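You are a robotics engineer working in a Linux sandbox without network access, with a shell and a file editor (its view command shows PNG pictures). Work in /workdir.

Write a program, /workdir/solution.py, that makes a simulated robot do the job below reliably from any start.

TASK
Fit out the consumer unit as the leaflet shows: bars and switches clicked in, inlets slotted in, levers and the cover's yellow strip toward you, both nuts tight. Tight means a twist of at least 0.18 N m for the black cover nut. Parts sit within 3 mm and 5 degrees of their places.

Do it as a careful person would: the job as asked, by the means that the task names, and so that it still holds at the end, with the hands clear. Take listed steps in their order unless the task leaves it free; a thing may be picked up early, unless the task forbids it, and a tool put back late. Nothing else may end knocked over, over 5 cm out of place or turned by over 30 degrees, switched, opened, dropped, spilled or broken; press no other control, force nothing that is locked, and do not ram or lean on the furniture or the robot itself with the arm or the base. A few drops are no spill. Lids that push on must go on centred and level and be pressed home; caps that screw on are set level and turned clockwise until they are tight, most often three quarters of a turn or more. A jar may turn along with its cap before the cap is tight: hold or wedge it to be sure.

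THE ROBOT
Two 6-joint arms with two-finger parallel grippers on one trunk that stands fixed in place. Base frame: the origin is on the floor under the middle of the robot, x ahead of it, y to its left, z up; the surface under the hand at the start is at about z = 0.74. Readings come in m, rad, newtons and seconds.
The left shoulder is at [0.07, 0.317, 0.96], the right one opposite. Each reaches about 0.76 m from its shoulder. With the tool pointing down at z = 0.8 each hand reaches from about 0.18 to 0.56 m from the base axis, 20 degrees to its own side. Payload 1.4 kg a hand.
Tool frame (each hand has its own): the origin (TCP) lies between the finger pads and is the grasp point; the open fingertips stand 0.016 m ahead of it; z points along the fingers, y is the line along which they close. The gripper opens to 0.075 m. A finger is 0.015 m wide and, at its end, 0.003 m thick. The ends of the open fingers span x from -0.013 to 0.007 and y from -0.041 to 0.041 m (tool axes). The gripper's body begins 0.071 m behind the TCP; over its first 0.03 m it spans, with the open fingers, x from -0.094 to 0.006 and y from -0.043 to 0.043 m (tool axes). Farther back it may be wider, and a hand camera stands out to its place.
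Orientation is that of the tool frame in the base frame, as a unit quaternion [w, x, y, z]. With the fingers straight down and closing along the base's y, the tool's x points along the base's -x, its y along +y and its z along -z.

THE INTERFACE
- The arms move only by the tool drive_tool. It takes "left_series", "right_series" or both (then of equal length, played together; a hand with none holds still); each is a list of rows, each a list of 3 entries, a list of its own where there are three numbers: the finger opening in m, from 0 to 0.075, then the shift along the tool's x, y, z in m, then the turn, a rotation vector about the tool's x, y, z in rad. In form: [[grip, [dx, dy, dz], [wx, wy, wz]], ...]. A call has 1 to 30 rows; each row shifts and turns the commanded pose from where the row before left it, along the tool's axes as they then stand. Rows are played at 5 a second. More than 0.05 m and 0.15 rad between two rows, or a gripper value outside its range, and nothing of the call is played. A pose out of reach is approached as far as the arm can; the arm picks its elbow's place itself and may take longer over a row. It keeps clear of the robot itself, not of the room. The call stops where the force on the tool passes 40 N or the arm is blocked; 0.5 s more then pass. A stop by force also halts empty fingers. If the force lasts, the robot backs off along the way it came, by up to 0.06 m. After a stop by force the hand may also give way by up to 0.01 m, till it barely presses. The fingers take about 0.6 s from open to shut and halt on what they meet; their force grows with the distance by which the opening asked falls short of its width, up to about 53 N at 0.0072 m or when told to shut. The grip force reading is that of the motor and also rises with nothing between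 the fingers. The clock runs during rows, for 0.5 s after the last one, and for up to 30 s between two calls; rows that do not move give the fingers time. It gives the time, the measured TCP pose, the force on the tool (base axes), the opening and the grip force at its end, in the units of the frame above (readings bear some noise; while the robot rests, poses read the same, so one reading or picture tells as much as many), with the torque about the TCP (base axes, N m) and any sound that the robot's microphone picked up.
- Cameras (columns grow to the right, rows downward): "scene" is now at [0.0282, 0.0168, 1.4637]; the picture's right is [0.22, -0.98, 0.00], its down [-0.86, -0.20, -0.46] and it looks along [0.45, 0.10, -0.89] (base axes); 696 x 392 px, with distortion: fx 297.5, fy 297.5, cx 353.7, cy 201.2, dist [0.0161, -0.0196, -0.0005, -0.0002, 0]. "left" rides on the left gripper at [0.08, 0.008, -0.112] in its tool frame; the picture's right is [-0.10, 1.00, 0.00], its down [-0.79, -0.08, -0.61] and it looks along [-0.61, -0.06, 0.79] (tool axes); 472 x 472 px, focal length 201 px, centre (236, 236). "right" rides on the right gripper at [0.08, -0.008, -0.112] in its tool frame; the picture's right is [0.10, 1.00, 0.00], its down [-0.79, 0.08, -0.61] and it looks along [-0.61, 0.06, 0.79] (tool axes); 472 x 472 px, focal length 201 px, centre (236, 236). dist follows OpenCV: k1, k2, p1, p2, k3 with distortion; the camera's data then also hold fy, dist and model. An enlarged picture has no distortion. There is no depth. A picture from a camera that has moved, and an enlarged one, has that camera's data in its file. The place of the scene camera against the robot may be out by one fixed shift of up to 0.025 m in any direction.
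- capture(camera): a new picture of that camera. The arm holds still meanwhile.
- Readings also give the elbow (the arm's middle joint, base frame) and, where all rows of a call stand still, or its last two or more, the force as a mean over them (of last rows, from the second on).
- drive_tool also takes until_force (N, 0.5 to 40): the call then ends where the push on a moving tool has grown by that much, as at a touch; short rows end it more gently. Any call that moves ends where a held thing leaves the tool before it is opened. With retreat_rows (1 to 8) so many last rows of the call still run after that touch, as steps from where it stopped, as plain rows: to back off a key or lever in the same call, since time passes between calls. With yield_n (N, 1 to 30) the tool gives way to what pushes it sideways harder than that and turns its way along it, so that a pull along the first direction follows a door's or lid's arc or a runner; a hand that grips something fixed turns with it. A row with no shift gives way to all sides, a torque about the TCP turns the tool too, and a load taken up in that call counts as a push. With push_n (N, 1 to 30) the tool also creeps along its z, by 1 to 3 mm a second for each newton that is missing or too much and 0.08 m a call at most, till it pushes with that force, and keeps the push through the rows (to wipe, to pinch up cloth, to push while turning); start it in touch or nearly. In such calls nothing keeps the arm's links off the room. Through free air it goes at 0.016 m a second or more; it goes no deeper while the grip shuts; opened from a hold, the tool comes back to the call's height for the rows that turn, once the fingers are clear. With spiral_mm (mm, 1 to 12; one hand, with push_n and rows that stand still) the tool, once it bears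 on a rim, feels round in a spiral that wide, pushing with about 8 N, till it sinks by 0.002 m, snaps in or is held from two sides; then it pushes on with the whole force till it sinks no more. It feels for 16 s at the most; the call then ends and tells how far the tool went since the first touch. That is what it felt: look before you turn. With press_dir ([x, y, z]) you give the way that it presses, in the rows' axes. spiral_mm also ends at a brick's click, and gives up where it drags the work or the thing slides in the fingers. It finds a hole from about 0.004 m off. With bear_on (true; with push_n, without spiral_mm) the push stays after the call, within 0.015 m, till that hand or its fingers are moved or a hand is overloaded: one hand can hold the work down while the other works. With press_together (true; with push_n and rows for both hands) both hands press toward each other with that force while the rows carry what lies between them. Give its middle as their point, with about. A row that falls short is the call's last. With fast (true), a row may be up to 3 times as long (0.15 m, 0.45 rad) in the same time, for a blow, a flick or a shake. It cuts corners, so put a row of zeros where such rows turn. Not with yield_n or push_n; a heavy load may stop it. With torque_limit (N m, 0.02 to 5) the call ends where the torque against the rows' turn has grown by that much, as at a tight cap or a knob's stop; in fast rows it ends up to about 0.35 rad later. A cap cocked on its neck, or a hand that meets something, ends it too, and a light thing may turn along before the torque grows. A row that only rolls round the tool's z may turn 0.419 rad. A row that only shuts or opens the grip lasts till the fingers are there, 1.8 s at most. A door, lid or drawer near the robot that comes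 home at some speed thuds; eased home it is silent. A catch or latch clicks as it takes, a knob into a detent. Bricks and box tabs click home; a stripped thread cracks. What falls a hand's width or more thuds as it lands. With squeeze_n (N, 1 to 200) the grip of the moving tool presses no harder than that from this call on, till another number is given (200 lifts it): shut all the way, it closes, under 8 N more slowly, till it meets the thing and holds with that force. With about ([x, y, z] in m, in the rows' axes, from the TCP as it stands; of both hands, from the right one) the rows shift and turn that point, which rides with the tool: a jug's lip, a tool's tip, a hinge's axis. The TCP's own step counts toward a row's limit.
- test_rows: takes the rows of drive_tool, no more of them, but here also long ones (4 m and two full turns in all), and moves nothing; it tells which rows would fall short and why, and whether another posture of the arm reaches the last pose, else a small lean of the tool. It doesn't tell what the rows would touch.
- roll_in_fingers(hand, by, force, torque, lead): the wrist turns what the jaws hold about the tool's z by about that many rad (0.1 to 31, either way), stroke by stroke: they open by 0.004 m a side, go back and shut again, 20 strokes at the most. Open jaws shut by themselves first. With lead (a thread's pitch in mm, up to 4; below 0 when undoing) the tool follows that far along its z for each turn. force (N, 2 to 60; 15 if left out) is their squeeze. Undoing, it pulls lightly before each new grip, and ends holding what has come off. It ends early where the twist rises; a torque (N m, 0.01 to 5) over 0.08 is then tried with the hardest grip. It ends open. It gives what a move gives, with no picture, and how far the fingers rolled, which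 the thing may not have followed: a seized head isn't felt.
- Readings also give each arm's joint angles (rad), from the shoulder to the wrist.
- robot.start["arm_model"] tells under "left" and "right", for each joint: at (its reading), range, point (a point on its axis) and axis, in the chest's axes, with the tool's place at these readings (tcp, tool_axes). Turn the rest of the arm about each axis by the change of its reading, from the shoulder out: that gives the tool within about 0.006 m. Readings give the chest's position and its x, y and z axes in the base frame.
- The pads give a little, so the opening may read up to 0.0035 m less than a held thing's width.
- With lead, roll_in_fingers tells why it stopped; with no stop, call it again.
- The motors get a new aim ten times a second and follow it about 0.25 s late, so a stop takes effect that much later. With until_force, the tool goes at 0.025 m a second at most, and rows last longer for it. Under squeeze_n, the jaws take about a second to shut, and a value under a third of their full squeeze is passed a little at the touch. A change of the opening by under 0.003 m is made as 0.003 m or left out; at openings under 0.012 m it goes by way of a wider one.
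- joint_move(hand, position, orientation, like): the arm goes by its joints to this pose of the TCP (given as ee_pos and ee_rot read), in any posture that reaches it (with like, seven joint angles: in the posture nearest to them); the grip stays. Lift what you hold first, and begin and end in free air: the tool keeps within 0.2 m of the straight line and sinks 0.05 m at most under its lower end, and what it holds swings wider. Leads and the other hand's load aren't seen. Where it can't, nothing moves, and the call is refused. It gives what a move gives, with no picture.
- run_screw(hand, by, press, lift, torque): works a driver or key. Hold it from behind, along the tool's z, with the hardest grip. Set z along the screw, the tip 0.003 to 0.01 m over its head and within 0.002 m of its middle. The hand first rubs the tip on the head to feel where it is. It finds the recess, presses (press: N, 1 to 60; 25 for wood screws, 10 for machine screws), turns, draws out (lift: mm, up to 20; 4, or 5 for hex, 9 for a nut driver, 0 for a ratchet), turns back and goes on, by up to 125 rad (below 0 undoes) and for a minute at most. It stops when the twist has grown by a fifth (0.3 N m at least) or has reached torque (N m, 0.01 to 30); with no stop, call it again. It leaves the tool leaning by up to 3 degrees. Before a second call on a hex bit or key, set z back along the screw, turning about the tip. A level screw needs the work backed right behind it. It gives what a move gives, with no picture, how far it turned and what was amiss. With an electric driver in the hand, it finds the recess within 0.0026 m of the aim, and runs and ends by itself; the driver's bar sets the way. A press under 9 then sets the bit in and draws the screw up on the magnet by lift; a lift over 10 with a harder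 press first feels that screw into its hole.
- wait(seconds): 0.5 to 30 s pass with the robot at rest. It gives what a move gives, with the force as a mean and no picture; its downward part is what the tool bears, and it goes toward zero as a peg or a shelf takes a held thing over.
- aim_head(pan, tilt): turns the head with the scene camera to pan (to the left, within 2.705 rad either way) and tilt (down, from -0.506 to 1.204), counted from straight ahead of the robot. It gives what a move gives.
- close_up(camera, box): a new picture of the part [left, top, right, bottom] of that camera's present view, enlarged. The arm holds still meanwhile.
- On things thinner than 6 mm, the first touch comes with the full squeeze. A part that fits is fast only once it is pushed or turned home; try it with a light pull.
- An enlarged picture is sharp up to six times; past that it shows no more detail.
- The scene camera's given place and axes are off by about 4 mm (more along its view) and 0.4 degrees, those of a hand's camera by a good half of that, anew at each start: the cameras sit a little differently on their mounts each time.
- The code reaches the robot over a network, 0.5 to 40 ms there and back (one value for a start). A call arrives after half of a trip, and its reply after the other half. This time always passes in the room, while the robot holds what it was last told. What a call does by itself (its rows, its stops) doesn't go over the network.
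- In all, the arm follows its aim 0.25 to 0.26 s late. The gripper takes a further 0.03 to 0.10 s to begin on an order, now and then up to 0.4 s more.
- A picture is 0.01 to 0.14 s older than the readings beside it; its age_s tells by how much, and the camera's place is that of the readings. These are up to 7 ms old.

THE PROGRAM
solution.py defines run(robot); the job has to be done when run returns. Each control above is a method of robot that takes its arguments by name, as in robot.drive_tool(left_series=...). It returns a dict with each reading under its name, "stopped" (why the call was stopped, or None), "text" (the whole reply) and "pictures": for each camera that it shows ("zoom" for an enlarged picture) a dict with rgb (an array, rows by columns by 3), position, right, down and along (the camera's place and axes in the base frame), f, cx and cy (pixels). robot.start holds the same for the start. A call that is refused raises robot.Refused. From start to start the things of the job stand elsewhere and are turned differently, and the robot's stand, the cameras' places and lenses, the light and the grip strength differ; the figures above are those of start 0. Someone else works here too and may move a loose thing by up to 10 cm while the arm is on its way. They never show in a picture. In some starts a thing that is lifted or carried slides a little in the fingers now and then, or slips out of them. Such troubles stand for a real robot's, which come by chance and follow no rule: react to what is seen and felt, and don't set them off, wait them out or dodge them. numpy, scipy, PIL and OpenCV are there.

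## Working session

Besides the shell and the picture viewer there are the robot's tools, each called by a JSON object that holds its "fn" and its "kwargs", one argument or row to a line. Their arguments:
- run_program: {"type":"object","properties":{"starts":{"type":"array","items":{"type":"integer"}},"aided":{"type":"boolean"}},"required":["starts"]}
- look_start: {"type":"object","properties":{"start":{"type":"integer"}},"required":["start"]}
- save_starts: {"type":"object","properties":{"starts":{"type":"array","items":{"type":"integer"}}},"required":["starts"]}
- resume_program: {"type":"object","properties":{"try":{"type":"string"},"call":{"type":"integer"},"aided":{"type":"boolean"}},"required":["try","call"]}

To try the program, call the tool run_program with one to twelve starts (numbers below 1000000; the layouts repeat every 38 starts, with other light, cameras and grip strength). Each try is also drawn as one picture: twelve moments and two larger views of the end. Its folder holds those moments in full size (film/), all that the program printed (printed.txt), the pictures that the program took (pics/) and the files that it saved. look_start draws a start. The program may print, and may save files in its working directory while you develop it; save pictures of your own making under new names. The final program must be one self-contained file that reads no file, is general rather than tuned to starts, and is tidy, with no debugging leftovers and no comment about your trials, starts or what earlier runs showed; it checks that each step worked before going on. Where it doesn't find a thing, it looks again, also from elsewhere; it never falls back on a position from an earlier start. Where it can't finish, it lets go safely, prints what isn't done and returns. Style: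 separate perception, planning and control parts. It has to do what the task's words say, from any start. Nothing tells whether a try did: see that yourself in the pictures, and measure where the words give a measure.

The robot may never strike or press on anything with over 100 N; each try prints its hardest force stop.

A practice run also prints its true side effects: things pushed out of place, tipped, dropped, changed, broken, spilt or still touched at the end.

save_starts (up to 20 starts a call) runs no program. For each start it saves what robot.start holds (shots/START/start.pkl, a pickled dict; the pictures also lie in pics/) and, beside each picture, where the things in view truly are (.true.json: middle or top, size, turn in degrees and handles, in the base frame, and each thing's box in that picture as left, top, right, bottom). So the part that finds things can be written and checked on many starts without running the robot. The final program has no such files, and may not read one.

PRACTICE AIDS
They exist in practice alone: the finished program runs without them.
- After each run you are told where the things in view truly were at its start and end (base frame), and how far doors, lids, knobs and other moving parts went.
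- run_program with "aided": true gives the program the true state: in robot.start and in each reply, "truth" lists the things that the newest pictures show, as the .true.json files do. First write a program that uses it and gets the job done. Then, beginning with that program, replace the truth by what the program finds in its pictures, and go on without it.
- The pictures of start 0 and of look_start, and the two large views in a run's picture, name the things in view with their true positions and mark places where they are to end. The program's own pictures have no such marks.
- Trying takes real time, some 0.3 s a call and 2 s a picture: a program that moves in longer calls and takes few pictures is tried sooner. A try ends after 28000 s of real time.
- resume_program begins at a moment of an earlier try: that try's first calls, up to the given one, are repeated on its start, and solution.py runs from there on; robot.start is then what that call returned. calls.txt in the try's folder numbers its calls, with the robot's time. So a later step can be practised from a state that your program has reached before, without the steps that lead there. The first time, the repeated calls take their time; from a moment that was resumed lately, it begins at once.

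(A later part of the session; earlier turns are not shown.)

{"fn": "run_program", "kwargs": {
  "starts": [54,55,58,59,61,63,82,89]
}}

```text
start 54: the program ran to its end; ended at 1705 s after 975 calls; force stops 0; side effects: none; picture: runs/042_start54/film.png
truly, at the start (base frame, m): cable inlet middle [0.347, 0.245, 0.758], turned 84.0 degrees; cable inlet middle [0.283, -0.022, 0.758], turned 58.0 degrees; cable inlet middle [0.263, 0.118, 0.758], turned 156.0 degrees; cable inlet middle [0.346, 0.015, 0.758], turned -35.0 degrees; white front cover middle [0.444, -0.288, 0.763], turned -165.0 degrees; red main switch middle [0.675, 0.502, 0.758], turned -85.0 degrees; blue earth leakage switch middle [0.378, 0.617, 0.758], turned 74.0 degrees; narrow circuit breaker middle [0.535, 0.287, 0.776], turned -84.0 degrees; narrow circuit breaker middle [0.531, 0.385, 0.776], turned -70.0 degrees; narrow circuit breaker middle [0.402, 0.451, 0.776], turned -83.0 degrees; blue earth leakage switch middle [0.649, 0.275, 0.758], turned -9.0 degrees; narrow circuit breaker middle [0.384, 0.4, 0.776], turned -100.0 degrees; narrow circuit breaker middle [0.42, 0.336, 0.776], turned -89.0 degrees; narrow circuit breaker middle [0.434, 0.268, 0.776], turned -68.0 degrees; green earth bar middle [0.413, 0.533, 0.746], turned -162.0 degrees; blue neutral bar middle [0.276, 0.416, 0.746], turned 15.0 degrees
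truly, at the end (base frame, m): white front cover middle [0.476, 0.065, 0.785], turned -88.0 degrees; red main switch middle [0.473, 0.155, 0.783], turned -88.0 degrees; blue earth leakage switch middle [0.474, 0.119, 0.783], turned -88.0 degrees; narrow circuit breaker middle [0.48, -0.017, 0.783], turned -88.0 degrees; narrow circuit breaker middle [0.479, 0.001, 0.783], turned -88.0 degrees; narrow circuit breaker middle [0.477, 0.055, 0.783], turned -88.0 degrees; blue earth leakage switch middle [0.478, 0.028, 0.783], turned -88.0 degrees; narrow circuit breaker middle [0.481, -0.036, 0.783], turned -88.0 degrees; narrow circuit breaker middle [0.475, 0.092, 0.783], turned -88.0 degrees; narrow circuit breaker middle [0.476, 0.074, 0.783], turned -88.0 degrees; green earth bar middle [0.407, 0.142, 0.756], turned 93.0 degrees; blue neutral bar middle [0.41, 0.062, 0.756], turned -87.0 degrees; black cover nut middle [0.482, -0.073, 0.809], turned -12.0 degrees; black cover nut middle [0.471, 0.202, 0.809], turned -65.0 degrees
The consumer unit is fitted out.

start 55: the program ran to its end; ended at 1637 s after 942 calls; force stops 0; side effects: none; picture: runs/042_start55/film.png
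truly, at the start (base frame, m): cable inlet middle [0.204, 0.008, 0.758], turned -57.0 degrees; cable inlet middle [0.271, -0.018, 0.758], turned -160.0 degrees; cable inlet middle [0.215, -0.076, 0.758], turned -39.0 degrees; cable inlet middle [0.487, -0.195, 0.758], turned -127.0 degrees; white front cover middle [0.323, -0.447, 0.763], turned -97.0 degrees; red main switch middle [0.588, 0.3, 0.758], turned 120.0 degrees; blue earth leakage switch middle [0.694, 0.214, 0.758], turned -112.0 degrees; narrow circuit breaker middle [0.511, 0.132, 0.776], turned -137.0 degrees; narrow circuit breaker middle [0.443, 0.38, 0.776], turned -119.0 degrees; narrow circuit breaker middle [0.458, 0.308, 0.776], turned -101.0 degrees; blue earth leakage switch middle [0.579, 0.207, 0.776], turned -99.0 degrees; narrow circuit breaker middle [0.45, 0.251, 0.776], turned -86.0 degrees; narrow circuit breaker middle [0.429, 0.204, 0.776], turned -98.0 degrees; narrow circuit breaker middle [0.377, 0.174, 0.776], turned -103.0 degrees; green earth bar middle [0.318, 0.277, 0.746], turned 26.0 degrees; blue neutral bar middle [0.254, 0.139, 0.746], turned 151.0 degrees
truly, at the end (base frame, m): cable inlet middle [0.463, -0.169, 0.762], turned -103.0 degrees; cable inlet middle [0.502, -0.007, 0.762], turned -103.0 degrees; cable inlet middle [0.476, -0.115, 0.762], turned 77.0 degrees; white front cover middle [0.406, -0.069, 0.785], turned -103.0 degrees; red main switch middle [0.426, 0.019, 0.783], turned -103.0 degrees; blue earth leakage switch middle [0.397, -0.105, 0.783], turned -103.0 degrees; narrow circuit breaker middle [0.386, -0.149, 0.783], turned -103.0 degrees; narrow circuit breaker middle [0.382, -0.167, 0.783], turned -103.0 degrees; narrow circuit breaker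 middle [0.39, -0.132, 0.783], turned -103.0 degrees; blue earth leakage switch middle [0.418, -0.016, 0.783], turned -103.0 degrees; narrow circuit breaker middle [0.403, -0.078, 0.783], turned -104.0 degrees; narrow circuit breaker middle [0.407, -0.061, 0.783], turned -103.0 degrees; narrow circuit breaker middle [0.411, -0.043, 0.782], turned -104.0 degrees; green earth bar middle [0.359, 0.024, 0.756], turned -103.0 degrees; blue neutral bar middle [0.341, -0.054, 0.756], turned -104.0 degrees; blue neutral bar middle [0.322, -0.132, 0.756], turned -103.0 degrees
The consumer unit is fitted out.

start 58: the program ran to its end; ended at 103 s after 89 calls; force stops 0; side effects: none; picture: runs/042_start58/film.png
truly, at the start (base frame, m): cable inlet middle [0.615, 0.277, 0.758], turned -22.0 degrees; cable inlet middle [0.369, -0.111, 0.758], turned 71.0 degrees; cable inlet middle [0.352, -0.01, 0.758], turned 99.0 degrees; cable inlet middle [0.391, 0.108, 0.758], turned 16.0 degrees; white front cover middle [0.508, -0.434, 0.763], turned 95.0 degrees; red main switch middle [0.369, 0.284, 0.758], turned 163.0 degrees; blue earth leakage switch middle [0.727, 0.272, 0.758], turned -86.0 degrees; narrow circuit breaker middle [0.621, 0.223, 0.776], turned -102.0 degrees; narrow circuit breaker middle [0.518, 0.394, 0.776], turned -105.0 degrees; narrow circuit breaker middle [0.518, 0.352, 0.776], turned -93.0 degrees; blue earth leakage switch middle [0.497, 0.486, 0.758], turned -169.0 degrees; narrow circuit breaker middle [0.516, 0.273, 0.776], turned -84.0 degrees; narrow circuit breaker middle [0.497, 0.229, 0.776], turned -90.0 degrees; narrow circuit breaker middle [0.518, 0.187, 0.776], turned -97.0 degrees; green earth bar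 middle [0.649, 0.433, 0.746], turned -87.0 degrees; blue neutral bar middle [0.426, 0.381, 0.746], turned -91.0 degrees
truly, at the end (base frame, m): cable inlet middle [0.615, 0.277, 0.758], turned -22.0 degrees; cable inlet middle [0.369, -0.111, 0.758], turned 71.0 degrees; cable inlet middle [0.352, -0.01, 0.758], turned 99.0 degrees; cable inlet middle [0.391, 0.108, 0.758], turned 16.0 degrees; white front cover middle [0.508, -0.434, 0.763], turned 95.0 degrees; red main switch middle [0.369, 0.284, 0.758], turned 163.0 degrees; blue earth leakage switch middle [0.727, 0.272, 0.758], turned -86.0 degrees; narrow circuit breaker middle [0.621, 0.223, 0.776], turned -102.0 degrees; narrow circuit breaker middle [0.518, 0.394, 0.776], turned -105.0 degrees; narrow circuit breaker middle [0.518, 0.352, 0.776], turned -93.0 degrees; blue earth leakage switch middle [0.497, 0.486, 0.758], turned -169.0 degrees; narrow circuit breaker middle [0.516, 0.273, 0.776], turned -84.0 degrees; narrow circuit breaker middle [0.497, 0.229, 0.776], turned -90.0 degrees; narrow circuit breaker middle [0.518, 0.187, 0.776], turned -97.0 degrees; green earth bar middle [0.726, 0.485, 0.746], turned -92.0 degrees; blue neutral bar middle [0.426, 0.381, 0.746], turned -91.0 degrees
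Not done: earth bar (part 1), neutral bar (part 2), neutral bar (part 3), inlet (part 4), inlet (part 5), inlet (part 6), inlet (part 7), main switch (part 8), leakage switch (part 9), breaker (part 10), breaker (part 11), breaker (part 12), leakage switch (part 13), breaker (part 14), breaker (part 15), breaker (part 16), cover (part 17), nut (part 18), nut (part 19).

start 59: the program ran to its end; ended at 863 s after 596 calls; force stops 0; side effects: none; picture: runs/042_start59/film.png
truly, at the start (base frame, m): cable inlet middle [0.301, -0.112, 0.758], turned -14.0 degrees; cable inlet middle [0.421, 0.297, 0.758], turned -144.0 degrees; cable inlet middle [0.364, -0.114, 0.758], turned 162.0 degrees; cable inlet middle [0.403, 0.005, 0.758], turned 53.0 degrees; white front cover middle [0.51, -0.457, 0.763], turned 83.0 degrees; red main switch middle [0.763, 0.368, 0.758], turned 65.0 degrees; blue earth leakage switch middle [0.671, 0.283, 0.776], turned -101.0 degrees; narrow circuit breaker middle [0.65, 0.173, 0.776], turned -108.0 degrees; narrow circuit breaker middle [0.604, 0.357, 0.776], turned -99.0 degrees; narrow circuit breaker middle [0.562, 0.31, 0.776], turned -106.0 degrees; blue earth leakage switch middle [0.654, 0.089, 0.758], turned 147.0 degrees; narrow circuit breaker middle [0.541, 0.255, 0.776], turned -82.0 degrees; narrow circuit breaker middle [0.372, 0.141, 0.776], turned -66.0 degrees; narrow circuit breaker middle [0.472, 0.151, 0.776], turned -92.0 degrees; green earth bar middle [0.291, 0.066, 0.746], turned 94.0 degrees; blue neutral bar middle [0.461, 0.474, 0.746], turned -85.0 degrees
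truly, at the end (base frame, m): cable inlet middle [0.593, -0.043, 0.762], turned -95.0 degrees; cable inlet middle [0.598, 0.013, 0.762], turned -95.0 degrees; cable inlet middle [0.588, -0.099, 0.762], turned 85.0 degrees; cable inlet middle [0.583, -0.155, 0.762], turned 85.0 degrees; white front cover middle [0.51, -0.457, 0.763], turned 83.0 degrees; red main switch middle [0.519, 0.027, 0.783], turned -95.0 degrees; blue earth leakage switch middle [0.515, -0.01, 0.783], turned -95.0 degrees; narrow circuit breaker middle [0.464, 0.41, 0.776], turned -100.0 degrees; narrow circuit breaker middle [0.604, 0.357, 0.776], turned -99.0 degrees; narrow circuit breaker middle [0.562, 0.31, 0.776], turned -106.0 degrees; blue earth leakage switch middle [0.649, 0.085, 0.758], turned 140.0 degrees; narrow circuit breaker middle [0.51, -0.073, 0.783], turned -95.0 degrees; narrow circuit breaker middle [0.513, -0.037, 0.783], turned -95.0 degrees; narrow circuit breaker middle [0.512, -0.055, 0.783], turned -95.0 degrees; green earth bar middle [0.452, 0.021, 0.756], turned 85.0 degrees; blue neutral bar middle [0.445, -0.058, 0.756], turned 85.0 degrees
Not done: leakage switch (part 13), breaker (part 14), breaker (part 15), breaker (part 16), cover (part 17), nut (part 18), nut (part 19).

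start 61: the program ran to its end; ended at 1865 s after 1053 calls; force stops 0; side effects: none; picture: runs/042_start61/film.png
truly, at the start (base frame, m): cable inlet middle [0.406, -0.119, 0.758], turned -86.0 degrees; cable inlet middle [0.483, -0.265, 0.758], turned -155.0 degrees; cable inlet middle [0.374, -0.193, 0.758], turned -161.0 degrees; cable inlet middle [0.365, 0.021, 0.758], turned 12.0 degrees; white front cover middle [0.54, -0.468, 0.763], turned 154.0 degrees; red main switch middle [0.601, 0.307, 0.776], turned -82.0 degrees; blue earth leakage switch middle [0.732, 0.273, 0.758], turned 168.0 degrees; narrow circuit breaker middle [0.596, 0.167, 0.776], turned -96.0 degrees; narrow circuit breaker middle [0.524, 0.389, 0.776], turned -91.0 degrees; narrow circuit breaker middle [0.493, 0.322, 0.776], turned -90.0 degrees; blue earth leakage switch middle [0.447, 0.467, 0.758], turned 56.0 degrees; narrow circuit breaker middle [0.442, 0.258, 0.776], turned -84.0 degrees; narrow circuit breaker middle [0.596, 0.242, 0.776], turned -71.0 degrees; narrow circuit breaker middle [0.497, 0.189, 0.776], turned -112.0 degrees; green earth bar middle [0.354, 0.224, 0.746], turned -93.0 degrees; blue neutral bar middle [0.69, 0.391, 0.746], turned 11.0 degrees
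truly, at the end (base frame, m): cable inlet middle [0.613, -0.023, 0.762], turned -90.0 degrees; cable inlet middle [0.613, -0.079, 0.762], turned -90.0 degrees; cable inlet middle [0.613, -0.135, 0.762], turned 90.0 degrees; white front cover middle [0.532, -0.051, 0.785], turned -90.0 degrees; red main switch middle [0.534, 0.04, 0.783], turned -90.0 degrees; blue earth leakage switch middle [0.534, 0.004, 0.783], turned -90.0 degrees; narrow circuit breaker middle [0.533, -0.151, 0.783], turned -90.0 degrees; narrow circuit breaker middle [0.533, -0.114, 0.783], turned -90.0 degrees; narrow circuit breaker middle [0.533, -0.042, 0.783], turned -90.0 degrees; blue earth leakage switch middle [0.533, -0.087, 0.783], turned -90.0 degrees; narrow circuit breaker middle [0.533, -0.023, 0.783], turned -90.0 degrees; narrow circuit breaker middle [0.533, -0.133, 0.783], turned -91.0 degrees; narrow circuit breaker middle [0.533, -0.06, 0.783], turned -91.0 degrees; blue neutral bar middle [0.467, -0.05, 0.756], turned 89.0 degrees; black cover nut middle [0.533, -0.189, 0.809], turned 120.0 degrees; black cover nut middle [0.534, 0.087, 0.809], turned -22.0 degrees
The consumer unit is fitted out.

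start 63: the program ran to its end; ended at 1865 s after 1109 calls; force stops 0; side effects: none; picture: runs/042_start63/film.png
truly, at the start (base frame, m): cable inlet middle [0.309, 0.404, 0.758], turned -146.0 degrees; cable inlet middle [0.312, 0.036, 0.758], turned 138.0 degrees; cable inlet middle [0.27, -0.087, 0.758], turned 26.0 degrees; cable inlet middle [0.32, -0.263, 0.758], turned -66.0 degrees; white front cover middle [0.512, -0.442, 0.763], turned -176.0 degrees; red main switch middle [0.547, 0.294, 0.758], turned -104.0 degrees; blue earth leakage switch middle [0.422, 0.471, 0.758], turned -94.0 degrees; narrow circuit breaker middle [0.563, 0.15, 0.776], turned -104.0 degrees; narrow circuit breaker middle [0.444, 0.375, 0.776], turned -83.0 degrees; narrow circuit breaker middle [0.353, 0.327, 0.776], turned -101.0 degrees; blue earth leakage switch middle [0.635, 0.423, 0.758], turned 111.0 degrees; narrow circuit breaker middle [0.313, 0.248, 0.776], turned -76.0 degrees; narrow circuit breaker middle [0.421, 0.235, 0.776], turned -113.0 degrees; narrow circuit breaker middle [0.368, 0.161, 0.776], turned -86.0 degrees; green earth bar middle [0.337, 0.105, 0.746], turned 4.0 degrees; blue neutral bar middle [0.328, 0.469, 0.746], turned 56.0 degrees
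truly, at the end (base frame, m): cable inlet middle [0.536, -0.023, 0.762], turned -93.0 degrees; cable inlet middle [0.53, -0.135, 0.762], turned -93.0 degrees; white front cover middle [0.455, -0.046, 0.785], turned -93.0 degrees; red main switch middle [0.46, 0.045, 0.783], turned -93.0 degrees; blue earth leakage switch middle [0.458, 0.008, 0.783], turned -93.0 degrees; narrow circuit breaker middle [0.449, -0.146, 0.783], turned -94.0 degrees; narrow circuit breaker middle [0.454, -0.055, 0.783], turned -93.0 degrees; narrow circuit breaker middle [0.451, -0.11, 0.783], turned -94.0 degrees; blue earth leakage switch middle [0.452, -0.083, 0.783], turned -94.0 degrees; narrow circuit breaker middle [0.455, -0.037, 0.783], turned -93.0 degrees; narrow circuit breaker middle [0.45, -0.128, 0.783], turned -93.0 degrees; narrow circuit breaker middle [0.456, -0.019, 0.783], turned -93.0 degrees; green earth bar middle [0.393, 0.037, 0.756], turned 87.0 degrees; blue neutral bar middle [0.389, -0.043, 0.756], turned -93.0 degrees; black cover nut middle [0.447, -0.184, 0.809], turned -130.0 degrees; black cover nut middle [0.462, 0.092, 0.809], turned 49.0 degrees
The consumer unit is fitted out.

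start 82: the program ran to its end; ended at 1578 s after 929 calls; force stops 0; side effects: none; picture: runs/042_start82/film.png
truly, at the start (base frame, m): cable inlet middle [0.267, 0.005, 0.758], turned -141.0 degrees; cable inlet middle [0.21, 0.071, 0.758], turned 76.0 degrees; cable inlet middle [0.314, -0.076, 0.758], turned 45.0 degrees; cable inlet middle [0.407, -0.273, 0.758], turned -155.0 degrees; white front cover middle [0.437, -0.52, 0.763], turned -158.0 degrees; red main switch middle [0.526, 0.439, 0.758], turned 118.0 degrees; blue earth leakage switch middle [0.457, 0.263, 0.758], turned 172.0 degrees; narrow circuit breaker middle [0.51, 0.105, 0.776], turned -87.0 degrees; narrow circuit breaker middle [0.385, 0.345, 0.776], turned -76.0 degrees; narrow circuit breaker middle [0.298, 0.263, 0.776], turned -81.0 degrees; blue earth leakage switch middle [0.64, 0.223, 0.758], turned 172.0 degrees; narrow circuit breaker middle [0.288, 0.143, 0.776], turned -111.0 degrees; narrow circuit breaker middle [0.327, 0.209, 0.776], turned -75.0 degrees; narrow circuit breaker middle [0.469, 0.16, 0.776], turned -76.0 degrees; green earth bar middle [0.198, 0.209, 0.746], turned 69.0 degrees; blue neutral bar middle [0.214, 0.317, 0.746], turned 100.0 degrees
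truly, at the end (base frame, m): cable inlet middle [0.511, -0.006, 0.762], turned -88.0 degrees; cable inlet middle [0.513, -0.061, 0.762], turned 92.0 degrees; cable inlet middle [0.515, -0.117, 0.762], turned -88.0 degrees; white front cover middle [0.434, -0.092, 0.785], turned -88.0 degrees; red main switch middle [0.431, -0.002, 0.783], turned -88.0 degrees; blue earth leakage switch middle [0.432, -0.038, 0.783], turned -88.0 degrees; narrow circuit breaker middle [0.438, -0.193, 0.783], turned -88.0 degrees; narrow circuit breaker middle [0.437, -0.156, 0.783], turned -88.0 degrees; narrow circuit breaker middle [0.435, -0.102, 0.783], turned -87.0 degrees; blue earth leakage switch middle [0.436, -0.129, 0.783], turned -88.0 degrees; narrow circuit breaker middle [0.433, -0.065, 0.783], turned -88.0 degrees; narrow circuit breaker middle [0.438, -0.174, 0.783], turned -88.0 degrees; narrow circuit breaker middle [0.434, -0.083, 0.782], turned -88.0 degrees; blue neutral bar middle [0.368, -0.095, 0.756], turned 92.0 degrees; black cover nut middle [0.429, 0.045, 0.809], turned -57.0 degrees; black cover nut middle [0.44, -0.23, 0.809], turned 1.0 degrees
The consumer unit is fitted out.

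start 89: the program ran to its end; ended at 1649 s after 963 calls; force stops 0; side effects: none; picture: runs/042_start89/film.png
truly, at the start (base frame, m): cable inlet middle [0.219, 0.078, 0.758], turned -147.0 degrees; cable inlet middle [0.219, -0.004, 0.758], turned 58.0 degrees; cable inlet middle [0.258, -0.176, 0.758], turned -45.0 degrees; cable inlet middle [0.268, -0.235, 0.758], turned 127.0 degrees; white front cover middle [0.469, -0.473, 0.763], turned -166.0 degrees; red main switch middle [0.58, 0.449, 0.758], turned 180.0 degrees; blue earth leakage switch middle [0.561, 0.327, 0.758], turned 6.0 degrees; narrow circuit breaker middle [0.576, 0.059, 0.776], turned -94.0 degrees; narrow circuit breaker middle [0.474, 0.211, 0.776], turned -77.0 degrees; narrow circuit breaker middle [0.381, 0.318, 0.776], turned -124.0 degrees; blue earth leakage switch middle [0.261, 0.266, 0.758], turned 43.0 degrees; narrow circuit breaker middle [0.404, 0.258, 0.776], turned -94.0 degrees; narrow circuit breaker middle [0.373, 0.184, 0.776], turned -91.0 degrees; narrow circuit breaker middle [0.414, 0.14, 0.776], turned -81.0 degrees; green earth bar middle [0.242, -0.08, 0.746], turned 146.0 degrees; blue neutral bar middle [0.198, 0.408, 0.746], turned 136.0 degrees
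truly, at the end (base frame, m): white front cover middle [0.409, -0.074, 0.785], turned -91.0 degrees; red main switch middle [0.411, 0.018, 0.783], turned -91.0 degrees; blue earth leakage switch middle [0.409, -0.11, 0.783], turned -91.0 degrees; narrow circuit breaker middle [0.408, -0.174, 0.783], turned -92.0 degrees; narrow circuit breaker middle [0.409, -0.083, 0.783], turned -91.0 degrees; narrow circuit breaker middle [0.408, -0.155, 0.783], turned -92.0 degrees; blue earth leakage switch middle [0.41, -0.019, 0.783], turned -91.0 degrees; narrow circuit breaker middle [0.408, -0.137, 0.782], turned -91.0 degrees; narrow circuit breaker middle [0.41, -0.046, 0.783], turned -91.0 degrees; narrow circuit breaker middle [0.41, -0.064, 0.783], turned -91.0 degrees; black cover nut middle [0.412, 0.065, 0.809], turned 108.0 degrees; black cover nut middle [0.407, -0.211, 0.809], turned -95.0 degrees
The consumer unit is fitted out.
```

```bash
cd /workdir/dev; python3 sm.py 042; ls; wc -l src/*
```

```text
042_start54 1:lrL. 2:lL. 3:lrR. 4:L. 5:L. 6:L. 7:R. 8:llL. 9:lrL. 10:L. 11:L. 12:L. 13:lrL. 14:L. 15:L. 16:lR. 17:R.... 18:L..S'''''''''''!!!' 19:R.S'''''''''''!! T 2225
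042_start55 1:llL. 2:lL. 3:lR[359@165 fingers did not close on neutral bar]R. 4:L. 5:R. 6:R. 7:R. 8:lL. 9:lR. 10:L. 11:L..{ 465 heard: snap, pop ['heard'} 12:L. 13:lrR. 14:L. 15:R. 16:lR. 17:R. 18:L.S''''''''''!!' 19:R.S''''''''''!!!'!'! T 2154
042_start58 1:l[112@43 fingers did not close on earth bar][129@43 no earth bar is within reach][140@43 no earth bar is within reach][152@43 no earth bar is within reach] <<KeyError: 'too many troubles'>> T 152
042_start59 1:rrL. 2:lL. 3:llR. 4:L. 5:R... 6:R. 7:R. 8:llL.. 9:lR. 10:R. 11:R. 12:lR. 13:ll[1121@548 fingers did not close on leakage switch][1140@548 no leakage switch is within reach][1152@548 no leakage switch is within reach][1163@548 no leakage switch is within reach] <<KeyError: 'too many troubles'>> T 1163
042_start61 1:llL. 2:lR. 3:lrR. 4:L. 5:R.. 6:R. 7:R. 8:L. 9:lL.. 10:L. 11:lR. 12:lR. 13:lR.. 14:lR{ 643 heard: pop ['heard']}. 15:lR. 16:lR. 17:R. 18:L.S''''''''!''''''''!!!'!! 19:R.S''''''''''''''!!!!' T 2319
042_start63 1:rrL. 2:rrR. 3:lrR. 4:L. 5:R{ 262 left hand out of reach, a}[536@261 left arm fell short: out of reach]R......[703@278 inlet does not go into its place]R.. 6:R... 7:R. 8:lL. 9:lL. 10:L. 11:L. 12:L. 13:llR. 14:lR. 15:lR. 16:lR. 17:R. 18:L..S''''''''''!'! 19:lR.S'''''''''''!' T 2413
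042_start82 1:lllL. 2:lL. 3:llL. 4:L. 5:R.. 6:R. 7:R. 8:lL. 9:lR. 10:R. 11:L. 12:L.{ 480 heard: pop ['heard']} 13:lR. 14:lR.{ 572 heard: pop ['heard']} 15:lR. 16:lR. 17:R.. 18:L.S''''''''''!!! 19:R.S''''''''''!!' T 2131
042_start89 1:lL. 2:lL. 3:llL. 4:R... 5:R. 6:R. 7:R. 8:lL. 9:lrR. 10:L. 11:L. 12:L. 13:lR...... 14:L. 15:lR. 16:lR. 17:R. 18:L.S''''''''''!!' 19:lR..S'''''''''''' T 2162
_e.py
an10.py
an11.py
an12.py
an13.py
an14.py
an15.py
an16.py
an4.py
an5.py
an6.py
an7.py
an8.py
an9.py
build.sh
cal1.py
cal2.py
cal3.py
cal4.py
cal5.py
devlib.py
ed.py
exp1.py
exp10.py
exp11.py
exp12.py
exp13.py
exp2.py
exp20.py
exp21.py
exp22.py
exp3.py
exp4.py
exp5.py
exp6.py
exp7.py
exp8.py
exp9.py
explib.py
f1.py
far.py
final.py
fitmodel.py
fm1.py
fm2.py
fm3.py
fm4.py
lg.sh
mkworlds.py
mont.py
mv.sh
nt.sh
off.py
p1.py
p2.py
p3.py
par.json
part.sh
pmodels.py
res.sh
sc1.py
sc2.py
sm.py
src
src_s6
src_s7
src_s8
src_s9
t1.py
t10.py
t11.py
t2.py
t3.py
t4.py
t5.py
t6.py
t7.py
t8.py
t9.py
truth.py
util.py
v1.py
v2.py
why.py
why2.py
   181 src/a_geom.py
   112 src/b_shapes.py
   118 src/c_models.py
   279 src/d_vision.py
   290 src/e_detect.py
   109 src/f_track.py
    93 src/g_world.py
   497 src/h_plan.py
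   289 src/i_arm.py
   581 src/j_job.py
  2549 total
```

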